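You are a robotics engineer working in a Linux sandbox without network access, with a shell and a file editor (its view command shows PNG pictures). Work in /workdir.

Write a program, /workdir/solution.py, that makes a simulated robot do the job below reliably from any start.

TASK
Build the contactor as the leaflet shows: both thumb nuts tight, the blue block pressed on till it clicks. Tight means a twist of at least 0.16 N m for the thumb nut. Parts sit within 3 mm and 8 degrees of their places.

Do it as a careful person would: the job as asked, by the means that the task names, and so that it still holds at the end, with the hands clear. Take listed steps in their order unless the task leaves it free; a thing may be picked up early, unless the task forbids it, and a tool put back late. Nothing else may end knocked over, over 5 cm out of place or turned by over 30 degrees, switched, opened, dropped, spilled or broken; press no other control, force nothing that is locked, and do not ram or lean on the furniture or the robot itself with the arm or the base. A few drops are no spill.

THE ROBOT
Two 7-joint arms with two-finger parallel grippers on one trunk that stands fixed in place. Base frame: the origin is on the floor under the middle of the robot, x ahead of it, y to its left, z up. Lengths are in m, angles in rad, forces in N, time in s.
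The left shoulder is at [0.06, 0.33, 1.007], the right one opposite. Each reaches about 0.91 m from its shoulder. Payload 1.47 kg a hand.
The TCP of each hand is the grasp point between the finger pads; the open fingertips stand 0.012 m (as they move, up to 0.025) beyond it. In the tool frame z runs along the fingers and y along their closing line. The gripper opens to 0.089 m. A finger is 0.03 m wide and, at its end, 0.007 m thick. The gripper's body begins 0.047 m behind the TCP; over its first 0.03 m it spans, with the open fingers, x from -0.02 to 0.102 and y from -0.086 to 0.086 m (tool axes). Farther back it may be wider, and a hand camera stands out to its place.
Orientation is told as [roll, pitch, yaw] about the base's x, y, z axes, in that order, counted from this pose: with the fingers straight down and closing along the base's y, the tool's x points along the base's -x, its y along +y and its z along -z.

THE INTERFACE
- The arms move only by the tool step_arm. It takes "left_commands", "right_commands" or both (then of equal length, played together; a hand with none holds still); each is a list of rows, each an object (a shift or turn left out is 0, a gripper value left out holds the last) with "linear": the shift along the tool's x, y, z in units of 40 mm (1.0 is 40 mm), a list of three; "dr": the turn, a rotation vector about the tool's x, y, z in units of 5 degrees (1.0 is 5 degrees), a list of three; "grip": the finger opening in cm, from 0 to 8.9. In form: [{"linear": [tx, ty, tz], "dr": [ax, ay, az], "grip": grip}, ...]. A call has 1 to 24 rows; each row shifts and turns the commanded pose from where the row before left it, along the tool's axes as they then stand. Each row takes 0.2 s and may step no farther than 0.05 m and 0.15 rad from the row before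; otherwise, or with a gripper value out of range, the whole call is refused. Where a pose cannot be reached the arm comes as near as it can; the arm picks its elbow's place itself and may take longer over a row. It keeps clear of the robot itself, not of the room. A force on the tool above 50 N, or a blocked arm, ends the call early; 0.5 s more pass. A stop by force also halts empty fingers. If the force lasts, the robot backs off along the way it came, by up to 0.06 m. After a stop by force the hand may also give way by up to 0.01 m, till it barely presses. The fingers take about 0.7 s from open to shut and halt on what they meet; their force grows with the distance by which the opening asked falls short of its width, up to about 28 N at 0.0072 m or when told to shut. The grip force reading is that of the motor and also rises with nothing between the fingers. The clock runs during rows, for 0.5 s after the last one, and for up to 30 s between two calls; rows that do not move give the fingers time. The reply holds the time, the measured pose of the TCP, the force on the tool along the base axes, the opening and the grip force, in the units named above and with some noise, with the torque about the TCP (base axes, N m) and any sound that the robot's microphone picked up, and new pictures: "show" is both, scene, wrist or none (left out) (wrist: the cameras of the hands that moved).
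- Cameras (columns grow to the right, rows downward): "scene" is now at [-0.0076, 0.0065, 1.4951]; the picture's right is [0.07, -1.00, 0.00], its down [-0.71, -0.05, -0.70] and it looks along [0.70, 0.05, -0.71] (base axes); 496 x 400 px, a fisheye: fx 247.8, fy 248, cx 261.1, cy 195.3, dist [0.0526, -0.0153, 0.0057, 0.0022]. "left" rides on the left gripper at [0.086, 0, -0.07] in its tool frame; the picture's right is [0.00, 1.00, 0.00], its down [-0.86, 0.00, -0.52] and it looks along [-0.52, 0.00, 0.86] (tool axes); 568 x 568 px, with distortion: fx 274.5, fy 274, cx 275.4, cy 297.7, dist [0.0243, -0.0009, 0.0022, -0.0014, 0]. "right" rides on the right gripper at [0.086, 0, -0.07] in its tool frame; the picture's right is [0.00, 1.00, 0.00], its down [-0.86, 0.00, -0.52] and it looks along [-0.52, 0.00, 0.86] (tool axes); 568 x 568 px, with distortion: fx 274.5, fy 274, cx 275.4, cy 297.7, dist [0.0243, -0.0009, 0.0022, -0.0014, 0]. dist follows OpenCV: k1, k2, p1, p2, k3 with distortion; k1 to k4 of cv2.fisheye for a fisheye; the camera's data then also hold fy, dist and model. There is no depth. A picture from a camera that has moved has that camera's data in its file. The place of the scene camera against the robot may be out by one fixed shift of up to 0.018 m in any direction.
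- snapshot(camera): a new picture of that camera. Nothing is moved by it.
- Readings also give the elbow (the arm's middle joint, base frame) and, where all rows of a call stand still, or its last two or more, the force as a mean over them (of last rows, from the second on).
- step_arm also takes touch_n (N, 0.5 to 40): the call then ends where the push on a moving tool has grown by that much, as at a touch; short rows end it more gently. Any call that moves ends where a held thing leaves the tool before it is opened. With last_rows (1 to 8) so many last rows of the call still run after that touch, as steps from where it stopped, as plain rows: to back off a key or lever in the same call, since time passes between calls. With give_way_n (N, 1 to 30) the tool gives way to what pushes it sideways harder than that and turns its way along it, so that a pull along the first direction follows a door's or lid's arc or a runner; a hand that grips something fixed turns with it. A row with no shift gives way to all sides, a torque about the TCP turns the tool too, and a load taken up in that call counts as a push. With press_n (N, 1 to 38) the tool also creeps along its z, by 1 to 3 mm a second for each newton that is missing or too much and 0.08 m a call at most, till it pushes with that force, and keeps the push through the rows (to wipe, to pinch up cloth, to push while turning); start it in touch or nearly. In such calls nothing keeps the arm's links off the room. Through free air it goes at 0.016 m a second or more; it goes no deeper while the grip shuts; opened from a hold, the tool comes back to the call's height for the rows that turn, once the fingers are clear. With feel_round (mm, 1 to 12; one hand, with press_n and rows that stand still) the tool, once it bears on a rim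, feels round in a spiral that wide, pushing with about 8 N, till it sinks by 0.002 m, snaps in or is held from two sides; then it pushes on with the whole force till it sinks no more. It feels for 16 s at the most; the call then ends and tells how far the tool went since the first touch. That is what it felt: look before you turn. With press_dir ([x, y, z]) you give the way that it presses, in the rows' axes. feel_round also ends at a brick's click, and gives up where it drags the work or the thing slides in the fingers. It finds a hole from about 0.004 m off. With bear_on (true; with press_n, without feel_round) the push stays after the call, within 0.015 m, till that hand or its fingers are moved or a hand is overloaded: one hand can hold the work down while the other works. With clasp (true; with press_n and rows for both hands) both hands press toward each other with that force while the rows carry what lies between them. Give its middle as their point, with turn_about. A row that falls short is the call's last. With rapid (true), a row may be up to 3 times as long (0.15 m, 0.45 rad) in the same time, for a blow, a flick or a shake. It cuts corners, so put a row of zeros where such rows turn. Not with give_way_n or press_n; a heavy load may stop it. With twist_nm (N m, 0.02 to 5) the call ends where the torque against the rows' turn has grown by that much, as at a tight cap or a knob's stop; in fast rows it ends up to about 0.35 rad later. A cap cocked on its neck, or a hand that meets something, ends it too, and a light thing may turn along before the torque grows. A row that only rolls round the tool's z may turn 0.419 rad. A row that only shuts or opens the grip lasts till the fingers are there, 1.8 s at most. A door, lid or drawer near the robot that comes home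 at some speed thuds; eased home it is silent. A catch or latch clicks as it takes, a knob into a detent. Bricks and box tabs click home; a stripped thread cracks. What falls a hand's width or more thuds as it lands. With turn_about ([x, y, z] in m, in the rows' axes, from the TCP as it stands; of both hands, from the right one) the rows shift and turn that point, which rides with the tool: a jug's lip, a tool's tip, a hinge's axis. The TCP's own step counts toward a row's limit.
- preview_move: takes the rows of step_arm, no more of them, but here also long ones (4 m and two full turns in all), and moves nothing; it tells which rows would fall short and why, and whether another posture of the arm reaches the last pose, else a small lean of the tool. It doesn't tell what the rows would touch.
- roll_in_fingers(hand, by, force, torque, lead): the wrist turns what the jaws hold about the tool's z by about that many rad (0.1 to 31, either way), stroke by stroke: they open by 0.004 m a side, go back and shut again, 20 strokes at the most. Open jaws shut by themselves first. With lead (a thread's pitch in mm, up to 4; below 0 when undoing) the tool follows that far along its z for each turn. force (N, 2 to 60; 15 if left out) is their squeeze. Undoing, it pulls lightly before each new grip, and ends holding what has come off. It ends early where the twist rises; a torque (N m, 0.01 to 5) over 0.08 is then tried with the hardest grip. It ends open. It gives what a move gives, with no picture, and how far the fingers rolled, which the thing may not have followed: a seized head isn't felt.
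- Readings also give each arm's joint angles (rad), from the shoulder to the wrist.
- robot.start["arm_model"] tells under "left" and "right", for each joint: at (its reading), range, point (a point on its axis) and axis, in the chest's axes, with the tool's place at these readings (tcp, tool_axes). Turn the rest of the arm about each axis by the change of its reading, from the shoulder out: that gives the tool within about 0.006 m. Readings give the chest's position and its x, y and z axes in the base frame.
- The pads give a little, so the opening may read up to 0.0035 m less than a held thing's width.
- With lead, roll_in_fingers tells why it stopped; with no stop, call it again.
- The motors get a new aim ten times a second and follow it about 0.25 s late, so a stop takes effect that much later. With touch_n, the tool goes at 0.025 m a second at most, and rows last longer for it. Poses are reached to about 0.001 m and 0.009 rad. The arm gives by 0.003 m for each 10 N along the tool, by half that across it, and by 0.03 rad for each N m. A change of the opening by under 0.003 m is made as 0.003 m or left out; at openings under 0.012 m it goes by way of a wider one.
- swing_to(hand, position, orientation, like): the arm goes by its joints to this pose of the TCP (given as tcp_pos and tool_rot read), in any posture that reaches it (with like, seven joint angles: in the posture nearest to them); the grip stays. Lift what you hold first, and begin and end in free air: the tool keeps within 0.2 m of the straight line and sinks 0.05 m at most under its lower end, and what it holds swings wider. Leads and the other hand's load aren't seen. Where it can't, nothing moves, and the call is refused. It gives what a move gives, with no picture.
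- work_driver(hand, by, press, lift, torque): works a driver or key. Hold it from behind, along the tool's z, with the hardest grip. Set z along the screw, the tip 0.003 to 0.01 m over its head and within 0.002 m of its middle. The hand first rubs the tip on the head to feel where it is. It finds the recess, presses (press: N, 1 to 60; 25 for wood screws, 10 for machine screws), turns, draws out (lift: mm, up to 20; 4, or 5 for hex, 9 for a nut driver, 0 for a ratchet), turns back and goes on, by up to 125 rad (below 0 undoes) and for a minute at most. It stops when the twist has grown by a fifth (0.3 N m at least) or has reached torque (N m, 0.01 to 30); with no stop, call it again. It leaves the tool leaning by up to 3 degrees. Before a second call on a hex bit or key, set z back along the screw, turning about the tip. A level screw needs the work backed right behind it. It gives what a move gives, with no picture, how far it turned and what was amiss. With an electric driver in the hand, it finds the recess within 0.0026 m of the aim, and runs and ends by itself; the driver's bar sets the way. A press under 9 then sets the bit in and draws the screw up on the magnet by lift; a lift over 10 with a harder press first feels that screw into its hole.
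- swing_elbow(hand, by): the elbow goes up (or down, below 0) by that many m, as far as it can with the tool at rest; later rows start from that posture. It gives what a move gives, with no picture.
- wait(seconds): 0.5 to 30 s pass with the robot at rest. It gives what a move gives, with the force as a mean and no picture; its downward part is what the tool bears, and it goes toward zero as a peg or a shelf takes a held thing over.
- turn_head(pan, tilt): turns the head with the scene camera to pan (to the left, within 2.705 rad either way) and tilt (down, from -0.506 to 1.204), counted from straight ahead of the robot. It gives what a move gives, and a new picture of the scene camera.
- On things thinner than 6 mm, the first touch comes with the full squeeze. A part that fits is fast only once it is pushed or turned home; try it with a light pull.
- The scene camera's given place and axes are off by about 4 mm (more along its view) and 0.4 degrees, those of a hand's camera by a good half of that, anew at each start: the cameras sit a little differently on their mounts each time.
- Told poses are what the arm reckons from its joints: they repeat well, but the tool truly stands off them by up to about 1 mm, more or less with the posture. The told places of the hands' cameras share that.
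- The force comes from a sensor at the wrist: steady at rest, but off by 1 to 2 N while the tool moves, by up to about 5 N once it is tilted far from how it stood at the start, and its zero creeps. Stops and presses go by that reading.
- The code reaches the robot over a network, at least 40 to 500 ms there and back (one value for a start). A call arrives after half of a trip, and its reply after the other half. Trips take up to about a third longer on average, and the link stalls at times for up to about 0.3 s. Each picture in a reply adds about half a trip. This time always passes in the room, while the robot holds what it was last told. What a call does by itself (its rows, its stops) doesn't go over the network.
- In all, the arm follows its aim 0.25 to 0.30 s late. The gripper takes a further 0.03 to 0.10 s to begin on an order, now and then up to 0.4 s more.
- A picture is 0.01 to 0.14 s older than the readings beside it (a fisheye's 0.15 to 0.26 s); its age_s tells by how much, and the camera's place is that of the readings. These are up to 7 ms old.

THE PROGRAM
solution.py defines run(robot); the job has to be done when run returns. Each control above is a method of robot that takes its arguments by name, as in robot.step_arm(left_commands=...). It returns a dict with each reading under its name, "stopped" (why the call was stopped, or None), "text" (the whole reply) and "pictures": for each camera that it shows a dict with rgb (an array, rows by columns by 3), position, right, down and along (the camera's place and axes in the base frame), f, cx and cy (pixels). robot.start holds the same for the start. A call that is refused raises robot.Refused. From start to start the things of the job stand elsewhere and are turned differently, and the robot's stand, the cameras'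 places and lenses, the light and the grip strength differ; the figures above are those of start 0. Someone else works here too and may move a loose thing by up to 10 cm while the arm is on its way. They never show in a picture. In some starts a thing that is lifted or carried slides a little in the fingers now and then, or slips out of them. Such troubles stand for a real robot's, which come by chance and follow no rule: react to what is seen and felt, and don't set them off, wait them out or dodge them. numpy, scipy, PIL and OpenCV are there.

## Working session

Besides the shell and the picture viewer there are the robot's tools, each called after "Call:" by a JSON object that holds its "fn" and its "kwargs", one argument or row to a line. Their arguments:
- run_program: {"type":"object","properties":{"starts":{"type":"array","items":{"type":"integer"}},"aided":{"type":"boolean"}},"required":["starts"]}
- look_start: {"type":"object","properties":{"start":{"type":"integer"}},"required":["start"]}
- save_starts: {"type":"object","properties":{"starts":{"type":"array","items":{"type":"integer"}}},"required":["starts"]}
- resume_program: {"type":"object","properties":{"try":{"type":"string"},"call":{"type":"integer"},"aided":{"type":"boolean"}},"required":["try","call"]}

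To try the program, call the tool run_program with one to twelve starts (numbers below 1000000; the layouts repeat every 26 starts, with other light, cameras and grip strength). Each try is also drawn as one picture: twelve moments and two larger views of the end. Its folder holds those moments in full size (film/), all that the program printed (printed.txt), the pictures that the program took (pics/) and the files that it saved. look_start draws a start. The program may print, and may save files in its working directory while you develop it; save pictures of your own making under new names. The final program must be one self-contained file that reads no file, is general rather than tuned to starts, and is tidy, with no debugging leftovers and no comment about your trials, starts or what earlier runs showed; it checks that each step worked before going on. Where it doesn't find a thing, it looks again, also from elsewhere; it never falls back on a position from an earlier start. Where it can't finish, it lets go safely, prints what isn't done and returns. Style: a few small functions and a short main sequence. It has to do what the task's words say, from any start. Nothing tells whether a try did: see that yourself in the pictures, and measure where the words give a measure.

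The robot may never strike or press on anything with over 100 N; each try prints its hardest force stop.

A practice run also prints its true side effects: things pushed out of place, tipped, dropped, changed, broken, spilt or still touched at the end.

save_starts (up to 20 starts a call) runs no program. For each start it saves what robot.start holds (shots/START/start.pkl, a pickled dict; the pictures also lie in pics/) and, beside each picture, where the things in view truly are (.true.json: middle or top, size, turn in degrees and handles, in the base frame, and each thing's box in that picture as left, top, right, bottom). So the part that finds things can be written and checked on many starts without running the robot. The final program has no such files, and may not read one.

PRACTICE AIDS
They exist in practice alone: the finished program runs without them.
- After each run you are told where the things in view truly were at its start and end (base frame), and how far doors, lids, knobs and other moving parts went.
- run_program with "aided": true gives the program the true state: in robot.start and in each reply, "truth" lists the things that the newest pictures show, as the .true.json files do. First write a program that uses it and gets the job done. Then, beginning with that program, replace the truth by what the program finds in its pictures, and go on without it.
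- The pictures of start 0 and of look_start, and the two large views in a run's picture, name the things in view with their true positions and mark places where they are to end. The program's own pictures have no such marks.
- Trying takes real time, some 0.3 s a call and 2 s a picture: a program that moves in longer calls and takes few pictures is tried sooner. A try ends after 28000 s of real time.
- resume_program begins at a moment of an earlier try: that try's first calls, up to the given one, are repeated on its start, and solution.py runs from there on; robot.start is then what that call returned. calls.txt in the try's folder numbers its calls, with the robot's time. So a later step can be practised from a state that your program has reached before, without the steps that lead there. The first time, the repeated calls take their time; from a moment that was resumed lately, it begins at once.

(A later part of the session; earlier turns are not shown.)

Call:
{"fn": "run_program", "kwargs": {
  "starts": [300,301,302,303,304,305,306,307,308,309]
}}

```text
start 300: the program ran to its end; ended at 1833 s after 770 calls; force stops 0; side effects: none; picture: runs/026_start300/film.png
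truly, at the start (base frame, m): contactor base middle [0.703, 0.008, 0.804], turned -68.0 degrees; buffer pad middle [0.619, 0.225, 0.752], turned -92.0 degrees; magnet core middle [0.694, 0.223, 0.766], turned -92.0 degrees; contactor coil middle [0.638, 0.355, 0.76], turned -92.0 degrees; return spring middle [0.724, 0.377, 0.77], turned -92.0 degrees; return spring middle [0.722, 0.327, 0.77], turned -92.0 degrees; armature carrier middle [0.78, 0.255, 0.774], turned -92.0 degrees; contactor housing middle [0.867, 0.312, 0.788], turned -92.0 degrees; copper terminal middle [0.605, -0.146, 0.754], turned 83.0 degrees; copper terminal middle [0.689, -0.156, 0.754], turned -97.0 degrees; contact bridge middle [0.76, -0.166, 0.752], turned -97.0 degrees; copper terminal middle [0.599, -0.195, 0.754], turned 83.0 degrees; copper terminal middle [0.683, -0.206, 0.754], turned -97.0 degrees; contact bridge middle [0.754, -0.215, 0.752], turned -97.0 degrees; copper terminal middle [0.593, -0.245, 0.754], turned 83.0 degrees; copper terminal middle [0.676, -0.256, 0.754], turned -97.0 degrees
truly, at the end (base frame, m): contactor base middle [0.619, 0.009, 0.804], turned -93.0 degrees; armature carrier middle [0.619, 0.009, 0.82], turned -93.0 degrees; contactor housing middle [0.619, 0.009, 0.786], turned -93.0 degrees; copper terminal middle [0.597, 0.045, 0.824], turned 87.0 degrees; copper terminal middle [0.646, 0.042, 0.824], turned -93.0 degrees; copper terminal middle [0.595, 0.011, 0.824], turned 87.0 degrees; copper terminal middle [0.593, -0.023, 0.824], turned 87.0 degrees; arc cover middle [0.619, 0.01, 0.839], turned 87.0 degrees; thumb nut middle [0.622, 0.071, 0.861], turned -106.0 degrees; thumb nut middle [0.616, -0.053, 0.861], turned -112.0 degrees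; auxiliary block middle [0.619, 0.01, 0.87], turned -93.0 degrees; kitting board middle [0.721, -0.272, 0.744], turned -97.0 degrees; kitting board middle [0.746, 0.286, 0.751], turned -92.0 degrees
The contactor is built: both nuts are tight and the block has clicked on.

start 301: the program ran to its end; ended at 1668 s after 721 calls; force stops 0; side effects: none; picture: runs/026_start301/film.png
truly, at the start (base frame, m): contactor base middle [0.742, 0.017, 0.804], turned -102.0 degrees; buffer pad middle [0.59, 0.233, 0.752], turned -97.0 degrees; magnet core middle [0.664, 0.224, 0.766], turned -97.0 degrees; contactor coil middle [0.62, 0.361, 0.76], turned -97.0 degrees; return spring middle [0.701, 0.326, 0.77], turned -97.0 degrees; armature carrier middle [0.753, 0.249, 0.774], turned -97.0 degrees; contactor housing middle [0.844, 0.298, 0.788], turned -97.0 degrees; copper terminal middle [0.567, -0.171, 0.754], turned 89.0 degrees; copper terminal middle [0.652, -0.173, 0.754], turned -91.0 degrees; contact bridge middle [0.724, -0.174, 0.752], turned -91.0 degrees; copper terminal middle [0.567, -0.221, 0.754], turned 89.0 degrees; copper terminal middle [0.651, -0.223, 0.754], turned -91.0 degrees; contact bridge middle [0.723, -0.224, 0.752], turned -91.0 degrees; copper terminal middle [0.566, -0.271, 0.754], turned 89.0 degrees; copper terminal middle [0.65, -0.273, 0.754], turned -91.0 degrees; contact bridge middle [0.722, -0.274, 0.752], turned -91.0 degrees
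truly, at the end (base frame, m): contactor base middle [0.615, 0.007, 0.804], turned -90.0 degrees; armature carrier middle [0.615, 0.007, 0.82], turned -90.0 degrees; contactor housing middle [0.615, 0.007, 0.786], turned -90.0 degrees; copper terminal middle [0.591, 0.04, 0.824], turned 90.0 degrees; copper terminal middle [0.64, 0.04, 0.824], turned -90.0 degrees; copper terminal middle [0.591, 0.007, 0.824], turned 90.0 degrees; arc cover middle [0.615, 0.007, 0.839], turned -90.0 degrees; thumb nut middle [0.615, 0.069, 0.861], turned -102.0 degrees; auxiliary block middle [0.615, 0.007, 0.87], turned -90.0 degrees; kitting board middle [0.697, -0.284, 0.744], turned -91.0 degrees; kitting board middle [0.721, 0.283, 0.751], turned -97.0 degrees
The contactor is built: both nuts are tight and the block has clicked on.

start 302: the program ran to its end; ended at 1718 s after 740 calls; force stops 0; side effects: none; picture: runs/026_start302/film.png
truly, at the start (base frame, m): contactor base middle [0.744, 0.0, 0.804], turned -58.0 degrees; buffer pad middle [0.594, 0.19, 0.752], turned -83.0 degrees; magnet core middle [0.668, 0.199, 0.766], turned -83.0 degrees; contactor coil middle [0.592, 0.32, 0.76], turned -83.0 degrees; return spring middle [0.673, 0.356, 0.77], turned -83.0 degrees; armature carrier middle [0.748, 0.245, 0.774], turned -83.0 degrees; contactor housing middle [0.824, 0.315, 0.788], turned -83.0 degrees; copper terminal middle [0.6, -0.182, 0.754], turned 82.0 degrees; copper terminal middle [0.684, -0.194, 0.754], turned -98.0 degrees; contact bridge middle [0.755, -0.205, 0.752], turned -98.0 degrees; copper terminal middle [0.593, -0.231, 0.754], turned 82.0 degrees; copper terminal middle [0.676, -0.243, 0.754], turned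 -98.0 degrees; contact bridge middle [0.747, -0.254, 0.752], turned -98.0 degrees; copper terminal middle [0.585, -0.28, 0.754], turned 82.0 degrees; copper terminal middle [0.669, -0.293, 0.754], turned -98.0 degrees; contact bridge middle [0.74, -0.303, 0.752], turned -98.0 degrees
truly, at the end (base frame, m): contactor base middle [0.617, 0.01, 0.804], turned -90.0 degrees; armature carrier middle [0.617, 0.01, 0.82], turned -91.0 degrees; contactor housing middle [0.617, 0.009, 0.786], turned -91.0 degrees; copper terminal middle [0.593, 0.043, 0.824], turned 89.0 degrees; copper terminal middle [0.642, 0.043, 0.824], turned -90.0 degrees; copper terminal middle [0.592, 0.009, 0.824], turned 90.0 degrees; arc cover middle [0.617, 0.01, 0.839], turned -91.0 degrees; thumb nut middle [0.617, 0.072, 0.861], turned -113.0 degrees; auxiliary block middle [0.617, 0.01, 0.87], turned -91.0 degrees; kitting board middle [0.714, -0.31, 0.744], turned -98.0 degrees; kitting board middle [0.709, 0.27, 0.751], turned -83.0 degrees
The contactor is built: both nuts are tight and the block has clicked on.

start 303: the program ran to its end; ended at 1738 s after 872 calls; force stops 0; side effects: none; picture: runs/026_start303/film.png
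truly, at the start (base frame, m): contactor base middle [0.768, -0.003, 0.804], turned -98.0 degrees; buffer pad middle [0.608, 0.228, 0.752], turned -97.0 degrees; magnet core middle [0.683, 0.218, 0.766], turned -97.0 degrees; contactor coil middle [0.64, 0.355, 0.76], turned -97.0 degrees; return spring middle [0.721, 0.319, 0.77], turned -97.0 degrees; armature carrier middle [0.771, 0.242, 0.774], turned -97.0 degrees; contactor housing middle [0.863, 0.29, 0.788], turned -97.0 degrees; copper terminal middle [0.621, -0.164, 0.754], turned 74.0 degrees; copper terminal middle [0.703, -0.187, 0.754], turned -106.0 degrees; contact bridge middle [0.772, -0.207, 0.752], turned -106.0 degrees; copper terminal middle [0.608, -0.212, 0.754], turned 74.0 degrees; copper terminal middle [0.689, -0.235, 0.754], turned -106.0 degrees; contact bridge middle [0.758, -0.255, 0.752], turned -106.0 degrees; copper terminal middle [0.594, -0.26, 0.754], turned 74.0 degrees; copper terminal middle [0.675, -0.283, 0.754], turned -106.0 degrees; contact bridge middle [0.744, -0.303, 0.752], turned -106.0 degrees
truly, at the end (base frame, m): contactor base middle [0.616, 0.009, 0.804], turned -90.0 degrees; armature carrier middle [0.616, 0.009, 0.82], turned -90.0 degrees; contactor housing middle [0.616, 0.01, 0.786], turned -90.0 degrees; copper terminal middle [0.591, 0.043, 0.824], turned 90.0 degrees; copper terminal middle [0.64, 0.045, 0.824], turned -89.0 degrees; copper terminal middle [0.591, 0.01, 0.824], turned 90.0 degrees; arc cover middle [0.616, 0.01, 0.839], turned -90.0 degrees; thumb nut middle [0.616, 0.071, 0.861], turned -114.0 degrees; auxiliary block middle [0.616, 0.01, 0.87], turned -90.0 degrees; kitting board middle [0.717, -0.306, 0.744], turned -106.0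 degrees; kitting board middle [0.741, 0.276, 0.751], turned -97.0 degrees
The contactor is built: both nuts are tight and the block has clicked on.

start 304: the program ran to its end; ended at 1730 s after 772 calls; force stops 0; side effects: none; picture: runs/026_start304/film.png
truly, at the start (base frame, m): contactor base middle [0.79, 0.004, 0.804], turned -66.0 degrees; buffer pad middle [0.623, 0.216, 0.752], turned -75.0 degrees; magnet core middle [0.695, 0.235, 0.766], turned -75.0 degrees; contactor coil middle [0.604, 0.346, 0.76], turned -75.0 degrees; return spring middle [0.68, 0.392, 0.77], turned -75.0 degrees; armature carrier middle [0.769, 0.291, 0.774], turned -75.0 degrees; contactor housing middle [0.836, 0.37, 0.788], turned -75.0 degrees; copper terminal middle [0.562, -0.215, 0.754], turned 92.0 degrees; copper terminal middle [0.646, -0.213, 0.754], turned -88.0 degrees; contact bridge middle [0.718, -0.211, 0.752], turned -88.0 degrees; copper terminal middle [0.563, -0.265, 0.754], turned 92.0 degrees; copper terminal middle [0.648, -0.263, 0.754], turned -88.0 degrees; contact bridge middle [0.719, -0.261, 0.752], turned -88.0 degrees; copper terminal middle [0.564, -0.315, 0.754], turned 92.0 degrees; copper terminal middle [0.649, -0.313, 0.754], turned -88.0 degrees; contact bridge middle [0.721, -0.311, 0.752], turned -88.0 degrees
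truly, at the end (base frame, m): contactor base middle [0.615, 0.01, 0.804], turned -90.0 degrees; armature carrier middle [0.615, 0.01, 0.82], turned -90.0 degrees; contactor housing middle [0.616, 0.01, 0.786], turned -89.0 degrees; copper terminal middle [0.591, 0.044, 0.824], turned 91.0 degrees; copper terminal middle [0.641, 0.044, 0.824], turned -90.0 degrees; arc cover middle [0.616, 0.01, 0.839], turned -90.0 degrees; auxiliary block middle [0.616, 0.01, 0.87], turned -90.0 degrees; kitting board middle [0.696, -0.321, 0.744], turned -88.0 degrees; kitting board middle [0.727, 0.311, 0.751], turned -75.0 degrees
The contactor is built: both nuts are tight and the block has clicked on.

start 305: the program ran to its end; ended at 3813 s after 1131 calls; force stops 0; side effects: none; picture: runs/026_start305/film.png
truly, at the start (base frame, m): contactor base middle [0.751, -0.003, 0.804], turned -90.0 degrees; buffer pad middle [0.608, 0.18, 0.752], turned -76.0 degrees; magnet core middle [0.681, 0.198, 0.766], turned -76.0 degrees; contactor coil middle [0.591, 0.31, 0.76], turned -76.0 degrees; return spring middle [0.668, 0.354, 0.77], turned -76.0 degrees; return spring middle [0.68, 0.306, 0.77], turned -76.0 degrees; armature carrier middle [0.755, 0.252, 0.774], turned -76.0 degrees; contactor housing middle [0.823, 0.33, 0.788], turned -76.0 degrees; copper terminal middle [0.562, -0.177, 0.754], turned 97.0 degrees; copper terminal middle [0.646, -0.167, 0.754], turned -83.0 degrees; contact bridge middle [0.717, -0.158, 0.752], turned -83.0 degrees; copper terminal middle [0.568, -0.227, 0.754], turned 97.0 degrees; copper terminal middle [0.652, -0.217, 0.754], turned -83.0 degrees; contact bridge middle [0.723, -0.208, 0.752],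 turned -83.0 degrees; copper terminal middle [0.574, -0.276, 0.754], turned 97.0 degrees; copper terminal middle [0.658, -0.266, 0.754], turned -83.0 degrees
truly, at the end (base frame, m): contactor base middle [0.613, 0.012, 0.804], turned -90.0 degrees; armature carrier middle [0.613, 0.012, 0.82], turned -90.0 degrees; contactor housing middle [0.613, 0.012, 0.786], turned -90.0 degrees; copper terminal middle [0.589, 0.045, 0.824], turned 90.0 degrees; copper terminal middle [0.638, 0.046, 0.824], turned -89.0 degrees; contact bridge middle [0.613, 0.046, 0.838], turned -90.0 degrees; copper terminal middle [0.589, 0.012, 0.824], turned 90.0 degrees; arc cover middle [0.613, 0.012, 0.839], turned -90.0 degrees; thumb nut middle [0.613, -0.051, 0.861], turned -95.0 degrees; auxiliary block middle [0.745, -0.346, 0.764], turned -83.0 degrees; kitting board middle [0.705, -0.27, 0.744], turned -83.0 degrees; kitting board middle [0.714, 0.273, 0.751], turned -76.0 degrees
Stopped at the nut: it did not come tight. Not fitted: nut, block.

start 306: the program ran to its end; ended at 1695 s after 793 calls; force stops 0; side effects: none; picture: runs/026_start306/film.png
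truly, at the start (base frame, m): contactor base middle [0.794, 0.02, 0.804], turned -97.0 degrees; buffer pad middle [0.593, 0.241, 0.752], turned -99.0 degrees; magnet core middle [0.667, 0.229, 0.766], turned -99.0 degrees; contactor coil middle [0.628, 0.367, 0.76], turned -99.0 degrees; return spring middle [0.716, 0.379, 0.77], turned -99.0 degrees; armature carrier middle [0.756, 0.251, 0.774], turned -99.0 degrees; contactor housing middle [0.85, 0.297, 0.788], turned -99.0 degrees; copper terminal middle [0.585, -0.16, 0.754], turned 92.0 degrees; copper terminal middle [0.67, -0.156, 0.754], turned -88.0 degrees; contact bridge middle [0.742, -0.154, 0.752], turned -88.0 degrees; copper terminal middle [0.587, -0.21, 0.754], turned 92.0 degrees; copper terminal middle [0.672, -0.206, 0.754], turned -88.0 degrees; contact bridge middle [0.744, -0.204, 0.752], turned -88.0 degrees; copper terminal middle [0.589, -0.26, 0.754], turned 92.0 degrees; copper terminal middle [0.674, -0.256, 0.754], turned -88.0 degrees; contact bridge middle [0.746, -0.254, 0.752], turned -88.0 degrees
truly, at the end (base frame, m): contactor base middle [0.614, 0.009, 0.804], turned -90.0 degrees; armature carrier middle [0.614, 0.009, 0.82], turned -89.0 degrees; contactor housing middle [0.614, 0.01, 0.786], turned -90.0 degrees; copper terminal middle [0.59, 0.044, 0.824], turned 90.0 degrees; copper terminal middle [0.639, 0.044, 0.824], turned -90.0 degrees; copper terminal middle [0.59, 0.01, 0.824], turned 90.0 degrees; arc cover middle [0.614, 0.009, 0.839], turned -89.0 degrees; thumb nut middle [0.615, -0.053, 0.861], turned -97.0 degrees; auxiliary block middle [0.614, 0.009, 0.87], turned -89.0 degrees; kitting board middle [0.727, 0.286, 0.751], turned -99.0 degrees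; kitting board middle [0.721, -0.264, 0.744], turned -88.0 degrees
The contactor is built: both nuts are tight and the block has clicked on.

start 307: the program ran to its end; ended at 1960 s after 808 calls; force stops 0; side effects: none; picture: runs/026_start307/film.png
truly, at the start (base frame, m): contactor base middle [0.746, 0.015, 0.804], turned -113.0 degrees; buffer pad middle [0.619, 0.211, 0.752], turned -78.0 degrees; magnet core middle [0.693, 0.227, 0.766], turned -78.0 degrees; contactor coil middle [0.606, 0.341, 0.76], turned -78.0 degrees; return spring middle [0.695, 0.335, 0.77], turned -78.0 degrees; armature carrier middle [0.768, 0.279, 0.774], turned -78.0 degrees; contactor housing middle [0.839, 0.356, 0.788], turned -78.0 degrees; copper terminal middle [0.586, -0.208, 0.754], turned 95.0 degrees; copper terminal middle [0.67, -0.201, 0.754], turned -85.0 degrees; contact bridge middle [0.742, -0.195, 0.752], turned -85.0 degrees; copper terminal middle [0.59, -0.257, 0.754], turned 95.0 degrees; copper terminal middle [0.674, -0.25, 0.754], turned -85.0 degrees; contact bridge middle [0.746, -0.244, 0.752], turned -85.0 degrees; copper terminal middle [0.594, -0.307, 0.754], turned 95.0 degrees; copper terminal middle [0.678, -0.3, 0.754], turned -85.0 degrees; contact bridge middle [0.75, -0.294, 0.752], turned -85.0 degrees
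truly, at the end (base frame, m): contactor base middle [0.615, 0.009, 0.804], turned -90.0 degrees; armature carrier middle [0.615, 0.008, 0.82], turned -90.0 degrees; contactor housing middle [0.616, 0.008, 0.786], turned -90.0 degrees; copper terminal middle [0.592, 0.042, 0.824], turned 90.0 degrees; copper terminal middle [0.641, 0.042, 0.824], turned -91.0 degrees; arc cover middle [0.616, 0.009, 0.839], turned -90.0 degrees; thumb nut middle [0.615, 0.071, 0.861], turned -103.0 degrees; thumb nut middle [0.615, -0.053, 0.861], turned -95.0 degrees; auxiliary block middle [0.616, 0.009, 0.87], turned -90.0 degrees; kitting board middle [0.726, -0.306, 0.744], turned -85.0 degrees; kitting board middle [0.728, 0.301, 0.751], turned -78.0 degrees
The contactor is built: both nuts are tight and the block has clicked on.

start 308: the program ran to its end; ended at 2084 s after 919 calls; force stops 0; side effects: none; picture: runs/026_start308/film.png
truly, at the start (base frame, m): contactor base middle [0.714, -0.028, 0.804], turned -89.0 degrees; buffer pad middle [0.601, 0.21, 0.752], turned -85.0 degrees; magnet core middle [0.676, 0.217, 0.766], turned -85.0 degrees; contactor coil middle [0.604, 0.341, 0.76], turned -85.0 degrees; return spring middle [0.686, 0.374, 0.77], turned -85.0 degrees; armature carrier middle [0.757, 0.26, 0.774], turned -85.0 degrees; contactor housing middle [0.836, 0.328, 0.788], turned -85.0 degrees; copper terminal middle [0.59, -0.199, 0.754], turned 85.0 degrees; copper terminal middle [0.674, -0.207, 0.754], turned -95.0 degrees; contact bridge middle [0.746, -0.214, 0.752], turned -95.0 degrees; copper terminal middle [0.585, -0.249, 0.754], turned 85.0 degrees; copper terminal middle [0.67, -0.257, 0.754], turned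 -95.0 degrees; contact bridge middle [0.741, -0.263, 0.752], turned -95.0 degrees; copper terminal middle [0.581, -0.298, 0.754], turned 85.0 degrees; copper terminal middle [0.665, -0.306, 0.754], turned -95.0 degrees; contact bridge middle [0.736, -0.313, 0.752], turned -95.0 degrees
truly, at the end (base frame, m): contactor base middle [0.617, 0.006, 0.804], turned -90.0 degrees; armature carrier middle [0.617, 0.007, 0.82], turned -90.0 degrees; contactor housing middle [0.618, 0.006, 0.786], turned -90.0 degrees; copper terminal middle [0.594, 0.04, 0.824], turned 90.0 degrees; copper terminal middle [0.643, 0.04, 0.824], turned -90.0 degrees; copper terminal middle [0.594, 0.006, 0.824], turned 90.0 degrees; arc cover middle [0.618, 0.006, 0.839], turned -89.0 degrees; auxiliary block middle [0.618, 0.006, 0.87], turned -89.0 degrees; kitting board middle [0.71, -0.321, 0.744], turned -95.0 degrees; kitting board middle [0.719, 0.287, 0.751], turned -85.0 degrees
The contactor is built: both nuts are tight and the block has clicked on.

start 309: the program ran to its end; ended at 1685 s after 772 calls; force stops 0; side effects: none; picture: runs/026_start309/film.png
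truly, at the start (base frame, m): contactor base middle [0.786, 0.0, 0.804], turned -81.0 degrees; buffer pad middle [0.582, 0.183, 0.752], turned -92.0 degrees; magnet core middle [0.657, 0.18, 0.766], turned -92.0 degrees; contactor coil middle [0.601, 0.312, 0.76], turned -92.0 degrees; return spring middle [0.685, 0.284, 0.77], turned -92.0 degrees; armature carrier middle [0.743, 0.212, 0.774], turned -92.0 degrees; contactor housing middle [0.83, 0.269, 0.788], turned -92.0 degrees; copper terminal middle [0.592, -0.153, 0.754], turned 82.0 degrees; copper terminal middle [0.676, -0.164, 0.754], turned -98.0 degrees; contact bridge middle [0.747, -0.174, 0.752], turned -98.0 degrees; copper terminal middle [0.585, -0.202, 0.754], turned 82.0 degrees; copper terminal middle [0.669, -0.214, 0.754], turned -98.0 degrees; contact bridge middle [0.74, -0.224, 0.752], turned -98.0 degrees; copper terminal middle [0.579, -0.252, 0.754], turned 82.0 degrees; copper terminal middle [0.662, -0.263, 0.754], turned -98.0 degrees; contact bridge middle [0.733, -0.273, 0.752], turned -98.0 degrees
truly, at the end (base frame, m): contactor base middle [0.615, 0.009, 0.804], turned -90.0 degrees; armature carrier middle [0.616, 0.009, 0.82], turned -90.0 degrees; contactor housing middle [0.616, 0.009, 0.786], turned -90.0 degrees; copper terminal middle [0.591, 0.043, 0.824], turned 90.0 degrees; copper terminal middle [0.64, 0.043, 0.824], turned -90.0 degrees; copper terminal middle [0.591, 0.009, 0.824], turned 90.0 degrees; copper terminal middle [0.591, -0.024, 0.824], turned 91.0 degrees; arc cover middle [0.616, 0.009, 0.839], turned 90.0 degrees; thumb nut middle [0.615, 0.071, 0.861], turned -113.0 degrees; auxiliary block middle [0.616, 0.009, 0.87], turned -90.0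 degrees; kitting board middle [0.707, -0.28, 0.744], turned -98.0 degrees; kitting board middle [0.709, 0.244, 0.751], turned -92.0 degrees
The contactor is built: both nuts are tight and the block has clicked on.
```

```bash
cd /workdir; cp solution.py dev/solution_026.py; cp -r src dev/src_v5; ls runs/026_start305 runs/026_start305/film; ls runs/026_start305/pics | wc -l; cat runs/026_start305/printed.txt | tail -20; grep -n "roll_in" runs/026_start305/calls.txt | cut -c1-260 | head -50
```

```text
runs/026_start305:
calls.txt
film
film.png
pics
printed.txt
solution.py

runs/026_start305/film:
00_0s.png
01_88s.png
02_156s.png
03_311s.png
04_622s.png
05_861s.png
06_1177s.png
07_1458s.png
08_1996s.png
09_2870s.png
10_3231s.png
11_3813s.png
482
Stopped at the nut: it did not come tight. Not fitted: nut, block.
862:862 1791.1 s roll_in_fingers
867:867 1859.1 s roll_in_fingers
872:872 1881.4 s roll_in_fingers
978:978 2148.6 s roll_in_fingers
983:983 2218.9 s roll_in_fingers
988:988 2287.6 s roll_in_fingers
993:993 2357.8 s roll_in_fingers
998:998 2426.8 s roll_in_fingers
1003:1003 2496.0 s roll_in_fingers
1020:1020 2585.7 s roll_in_fingers
1025:1025 2654.5 s roll_in_fingers
1030:1030 2724.8 s roll_in_fingers
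1035:1035 2794.6 s roll_in_fingers
1040:1040 2863.8 s roll_in_fingers
1045:1045 2932.6 s roll_in_fingers
1062:1062 3023.7 s roll_in_fingers
1067:1067 3093.1 s roll_in_fingers
1072:1072 3161.6 s roll_in_fingers
1077:1077 3231.1 s roll_in_fingers
1082:1082 3300.2 s roll_in_fingers
1087:1087 3370.1 s roll_in_fingers
1104:1104 3459.6 s roll_in_fingers
1109:1109 3529.9 s roll_in_fingers
1114:1114 3599.1 s roll_in_fingers
1119:1119 3670.0 s roll_in_fingers
1124:1124 3738.8 s roll_in_fingers
1129:1129 3807.5 s roll_in_fingers
```

View /workdir/runs/026_start305/film.png

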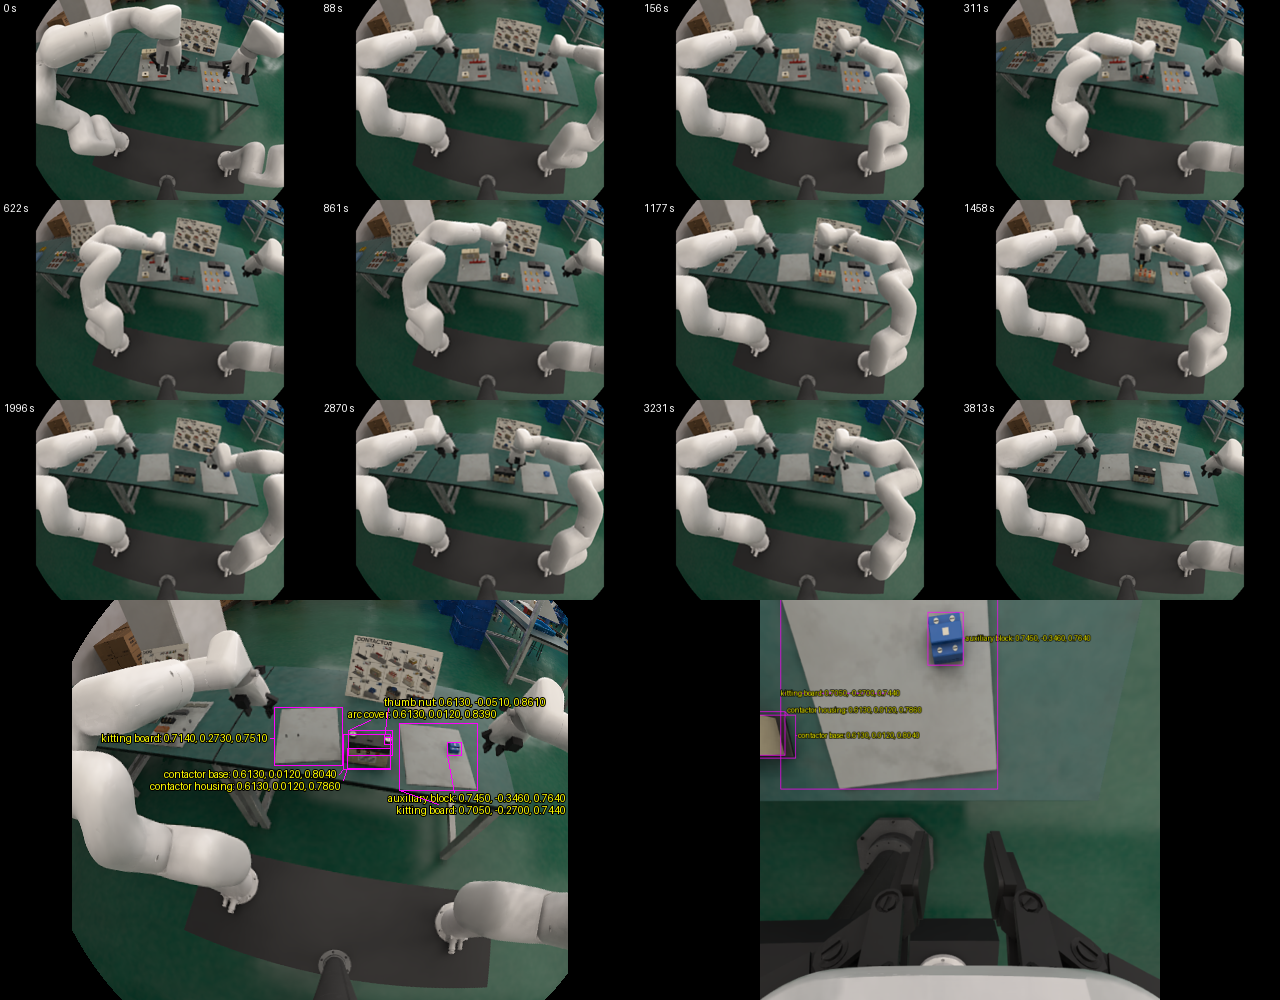

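```bash
cd /workdir; cat dev/pic.py; cat dev/build.py; cat dev/m6.py; sed -n 855,1010p runs/026_start305/calls.txt | awk '{printf "%s:%s:%s  ", $1,$2,substr($4,1,5)} END{print ""}'; ls runs/026_start305/pics | grep png | tail -70 | tr '\n' ' '
```

```text
import sys;sys.path.insert(0,'/workdir/dev')
from data import *
# usage: pic.py scale cols crop(x0,y0,x1,y1 or -) try:n,n,n ...
os.path.exists('/workdir/pics/a.png') and os.remove('/workdir/pics/a.png')
sc,cols=float(sys.argv[1]),int(sys.argv[2]);c=[0,0,568,568] if sys.argv[3]=='-' else list(map(int,sys.argv[3].split(',')))
ims=[]
for a in sys.argv[4:]:
    t,ns=a.split(':');log,st=runlog(t)
    for n in ns.split(','):
        n=max(k for k in log if k<=int(n) and log[k][2]['pictures']);r,h=reply_at(log,n);im=cv2.resize(r['pictures'][h]['rgb'][c[1]:c[3],c[0]:c[2],::-1],None,fx=sc,fy=sc,interpolation=cv2.INTER_CUBIC if sc>=1 else cv2.INTER_AREA)
        cv2.putText(im,f'{t[4:]}:{n}',(3,14),0,.45,(0,255,255),1);ims.append(im)
while len(ims)%cols: ims.append(ims[0]*0)
cv2.imwrite('/workdir/pics/a.png',np.vstack([np.hstack(ims[i:i+cols]) for i in range(0,len(ims),cols)]))
import sys,pickle,base64,glob
# usage: build.py devmain.py [try call]
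src=''.join(open(f).read() for f in sorted(glob.glob('/workdir/src/*.py')))
res=None
if len(sys.argv)>2:
    log,st=pickle.load(open(f'/workdir/runs/{sys.argv[2]}/log.pkl','rb'));n=int(sys.argv[3]);res=(n,base64.b64encode(st[n][1]).decode());print(st[n][0])
open('/workdir/solution.py','w').write(src+open('/workdir/dev/harness.py').read()+f'\nRESUME={res!r}\n'+open(sys.argv[1]).read()+'\n'+__import__('os').environ.get('X','')+'\n')
INJECTS=[{}]
def inject(robot):
    """drop the load at a random point of a carry to the assembly"""
    rng=np.random.default_rng(int(abs(robot.start['left_tcp_pos'][1])*1e4)+robot.n);global line_up
    plain_line_up=line_up;done=set();INJECT=INJECTS[rng.integers(len(INJECTS))];say('PLAN',INJECT)
    def faulty(arm,bench,mate,step):
        key=len(bench.built)
        if key in done or (RESUME and key==START) or rng.random()>INJECT.get(step.kind,0):
            done.add(key);return plain_line_up(arm,bench,mate,step)
        done.add(key);calls=[]
        def follow(path,**o):
            calls.append(1)
            if len(calls)<2: return Arm.follow(arm,path,**o)
            del arm.follow
            k=rng.integers(len(path)//3,len(path));Arm.follow(arm,path[:k])
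            t=twist_of(inv(arm.aim)@path[k]);part,arm.load=arm.load,None
            say('INJECT',part.kind,k,len(path),fig(part.pose))
            arm.step([{'linear':(t[:3]/.04).tolist(),'grip':arm.gap*100+.8},{},{}],path[k])
            arm.move(raised(arm.aim,.002));raise Trouble('it slipped out of the fingers')
        arm.follow=follow
        try: plain_line_up(arm,bench,mate,step)
        finally: arm.__dict__.pop('follow',0)
    line_up=faulty
def devmain(robot):
    global START
    if not WORLD:
        WORLD[:]=L,R,bench=Arm(robot,'left'),Arm(robot,'right'),Bench()
        for side in KITS: persist(survey,[L,R],bench,side)
    L,R,bench=WORLD;arms=[L,R];START=len(bench.built);inject(robot)
    again=[RESUME and not all(p.sure for p in bench.loose)]
    def job(arms,bench,*a):
        if again and again.pop(): raise Trouble('resumed')
        return (install if a else place_base)(arms,bench,*a)
    if not bench.built: mark('base');persist(job,arms,bench)
    for step in STEPS[len(bench.built)-1:]:
        if step.kind==globals().get('UNTIL'): break
        mark(step.kind);persist(job,arms,bench,step)
    mark('end');say('DONE')
    if globals().get('TORQUE'):
        for nut in [p for p in bench.built if p.kind=='nut']:
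            tool=nut.pose@hand_pose(0,0,.004+fingertip(.024),90)
            R.travel(at_height(tool,.96));R.grip(.036);R.lower_to(tool);R.grip(0);R.look();say('TQ0',truth('nut'),truth('cover'))
            m0=SPY.last['right_moment'][2];o=[]
            for i in range(14):
                r=R.step([{'dr':[0,0,.2]},{},{}],R.aim@pose(yaw=1));o.append((round(90-hand_figures(R.pose)[3],1),round(r['right_moment'][2]-m0,2)))
                if abs(o[-1][1])>.2: break
            R.look();say('TQ',np.array(o).tolist(),truth('nut'),truth('cover'));R.release();R.travel(at_height(R.aim,.96))
855:1720.8:step_  856:1723.4:step_  857:1724.8:step_  858:1725.9:step_  859:1726.9:step_  860:1727.8:step_  861:1729.3:step_  862:1791.1:roll_  863:1792.2:step_  864:1796.8:step_  865:1797.8:step_  866:1799.1:step_  867:1859.1:roll_  868:1860.3:step_  869:1864.8:step_  870:1865.8:step_  871:1867.1:step_  872:1881.4:roll_  873:1882.5:step_  874:1886.6:step_  875:1887.6:step_  876:1888.8:step_  877:1889.8:step_  878:1891.7:step_  879:1894.6:swing  880:1896.4:step_  881:1898.3:step_  882:1899.3:step_  883:1900.7:step_  884:1906.3:step_  885:1907.2:step_  886:1908.4:step_  887:1910.1:step_  888:1911.5:step_  889:1912.4:step_  890:1913.9:step_  891:1919.5:step_  892:1920.8:step_  893:1922.2:step_  894:1924.8:swing  895:1928.4:step_  896:1930.2:step_  897:1932.4:step_  898:1934.2:step_  899:1936.2:step_  900:1937.2:step_  901:1939.4:step_  902:1940.3:step_  903:1941.6:step_  904:1942.5:step_  905:1945.2:step_  906:1946.1:step_  907:1947.6:step_  908:1948.5:step_  909:1950.6:step_  910:1951.6:step_  911:1960.6:step_  912:1962.2:step_  913:1963.1:step_  914:1964.3:step_  915:1969.9:step_  916:1970.9:step_  917:1972.0:step_  918:1973.8:step_  919:1975.1:step_  920:1976.0:step_  921:1977.5:step_  922:1983.8:step_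  923:1984.9:step_  924:1985.9:step_  925:1987.7:step_  926:1990.3:step_  927:1995.8:step_  928:2001.4:step_  929:2006.9:step_  930:2008.5:step_  931:2009.9:step_  932:2011.7:step_  933:2013.2:swing  934:2016.0:step_  935:2016.9:step_  936:2018.5:step_  937:2019.5:step_  938:2021.7:step_  939:2022.7:step_  940:2025.0:step_  941:2025.9:step_  942:2027.2:step_  943:2028.2:step_  944:2030.9:step_  945:2031.8:step_  946:2033.3:step_  947:2034.3:step_  948:2036.1:step_  949:2037.1:step_  950:2042.4:step_  951:2043.7:step_  952:2044.7:step_  953:2045.9:step_  954:2051.5:step_  955:2052.4:step_  956:2053.7:step_  957:2055.4:step_  958:2056.8:step_  959:2057.8:step_  960:2059.2:step_  961:2063.9:step_  962:2064.9:step_  963:2066.7:step_  964:2067.7:step_  965:2069.5:step_  966:2071.9:step_  967:2072.9:step_  968:2073.8:step_  969:2075.4:step_  970:2076.7:step_  971:2077.7:step_  972:2080.6:step_  973:2082.0:step_  974:2083.4:step_  975:2084.3:step_  976:2085.3:step_  977:2086.6:step_  978:2148.6:roll_  979:2149.8:step_  980:2154.7:step_  981:2155.7:step_  982:2157.0:step_  983:2218.9:roll_  984:2220.1:step_  985:2225.0:step_  986:2226.0:step_  987:2227.3:step_  988:2287.6:roll_  989:2288.8:step_  990:2293.7:step_  991:2294.7:step_  992:2296.0:step_  993:2357.8:roll_  994:2359.0:step_  995:2363.9:step_  996:2364.9:step_  997:2366.2:step_  998:2426.8:roll_  999:2428.1:step_  1000:2433.0:step_  1001:2433.9:step_  1002:2435.3:step_  1003:2496.0:roll_  1004:2497.2:step_  1005:2501.4:swing  1006:2504.1:step_  1007:2505.1:step_  1008:2506.6:step_  1009:2507.6:step_  1010:2510.2:step_  
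700_right.png 706_right.png 708_right.png 713_right.png 716_right.png 720_right.png 723_right.png 725_right.png 731_right.png 733_right.png 739_right.png 742_right.png 746_right.png 749_right.png 751_right.png 757_right.png 759_right.png 764_right.png 768_right.png 772_right.png 776_right.png 778_right.png 784_right.png 786_right.png 791_right.png 795_right.png 799_right.png 802_right.png 804_right.png 813_right.png 815_right.png 821_right.png 825_right.png 829_right.png 833_right.png 835_right.png 841_right.png 843_right.png 848_right.png 851_right.png 855_right.png 865_right.png 868_right.png 872_right.png 876_right.png 878_right.png 887_right.png 889_right.png 894_right.png 897_right.png 901_right.png 905_right.png 908_right.png 939_right.png 941_right.png 947_right.png 950_right.png 954_right.png 961_right.png 963_right.png 965_right.png 967_right.png 969_right.png 971_right.png 973_right.png 975_right.png 978_right.png 981_right.png 985_right.png 989_right.png 
```

```bash
cd /workdir; ls runs/026_start305/pics | grep png | sort -n | tail -42 | tr '\n' ' '; cat runs/026_start305/pics/989_right.json | head -50; cat > dev/mont.py <<'E'
import sys,cv2,glob,numpy as np
# mont.py run scale cols crop n n n
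run,sc,cols=sys.argv[1],float(sys.argv[2]),int(sys.argv[3]);c=[0,0,568,568] if sys.argv[4]=='-' else list(map(int,sys.argv[4].split(',')))
ims=[]
for n in sys.argv[5:]:
    f=glob.glob(f'/workdir/runs/{run}/pics/{int(n):03d}_*.png')[0];im=cv2.resize(cv2.imread(f)[c[1]:c[3],c[0]:c[2]],None,fx=sc,fy=sc,interpolation=cv2.INTER_CUBIC if sc>=1 else cv2.INTER_AREA)
    cv2.putText(im,n,(3,14),0,.45,(0,255,255),1);ims.append(im)
while len(ims)%cols: ims.append(ims[0]*0)
cv2.imwrite('/workdir/pics/a.png',np.vstack([np.hstack(ims[i:i+cols]) for i in range(0,len(ims),cols)]))
E
python dev/mont.py 026_start305 0.5 6 - $(ls runs/026_start305/pics | grep png | sort -n | tail -42 | cut -d_ -f1)
```

```text
950_right.png 954_right.png 961_right.png 963_right.png 965_right.png 967_right.png 969_right.png 971_right.png 973_right.png 975_right.png 978_right.png 981_right.png 985_right.png 989_right.png 1001_right.png 1003_right.png 1005_right.png 1007_right.png 1009_right.png 1011_right.png 1013_right.png 1015_right.png 1018_right.png 1021_right.png 1025_right.png 1028_right.png 1030_right.png 1076_right.png 1078_right.png 1080_right.png 1082_right.png 1084_right.png 1121_right.png 1123_right.png 1125_right.png 1127_right.png 1129_right.png 1165_right.png 1167_right.png 1169_right.png 1171_right.png 1173_right.png {"position": [0.6468, -0.0528, 1.023], "right": [0.0136, -0.9999, -0.0008], "down": [-0.9988, -0.0135, 0.0483], "along": [-0.0483, 0.0001, -0.9989], "f": 274.5, "cx": 275.4, "cy": 297.7, "fy": 274.0, "dist": [0.0243, -0.0009, 0.0022, -0.0014, 0], "model": "radial", "age_s": 0.025}
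```

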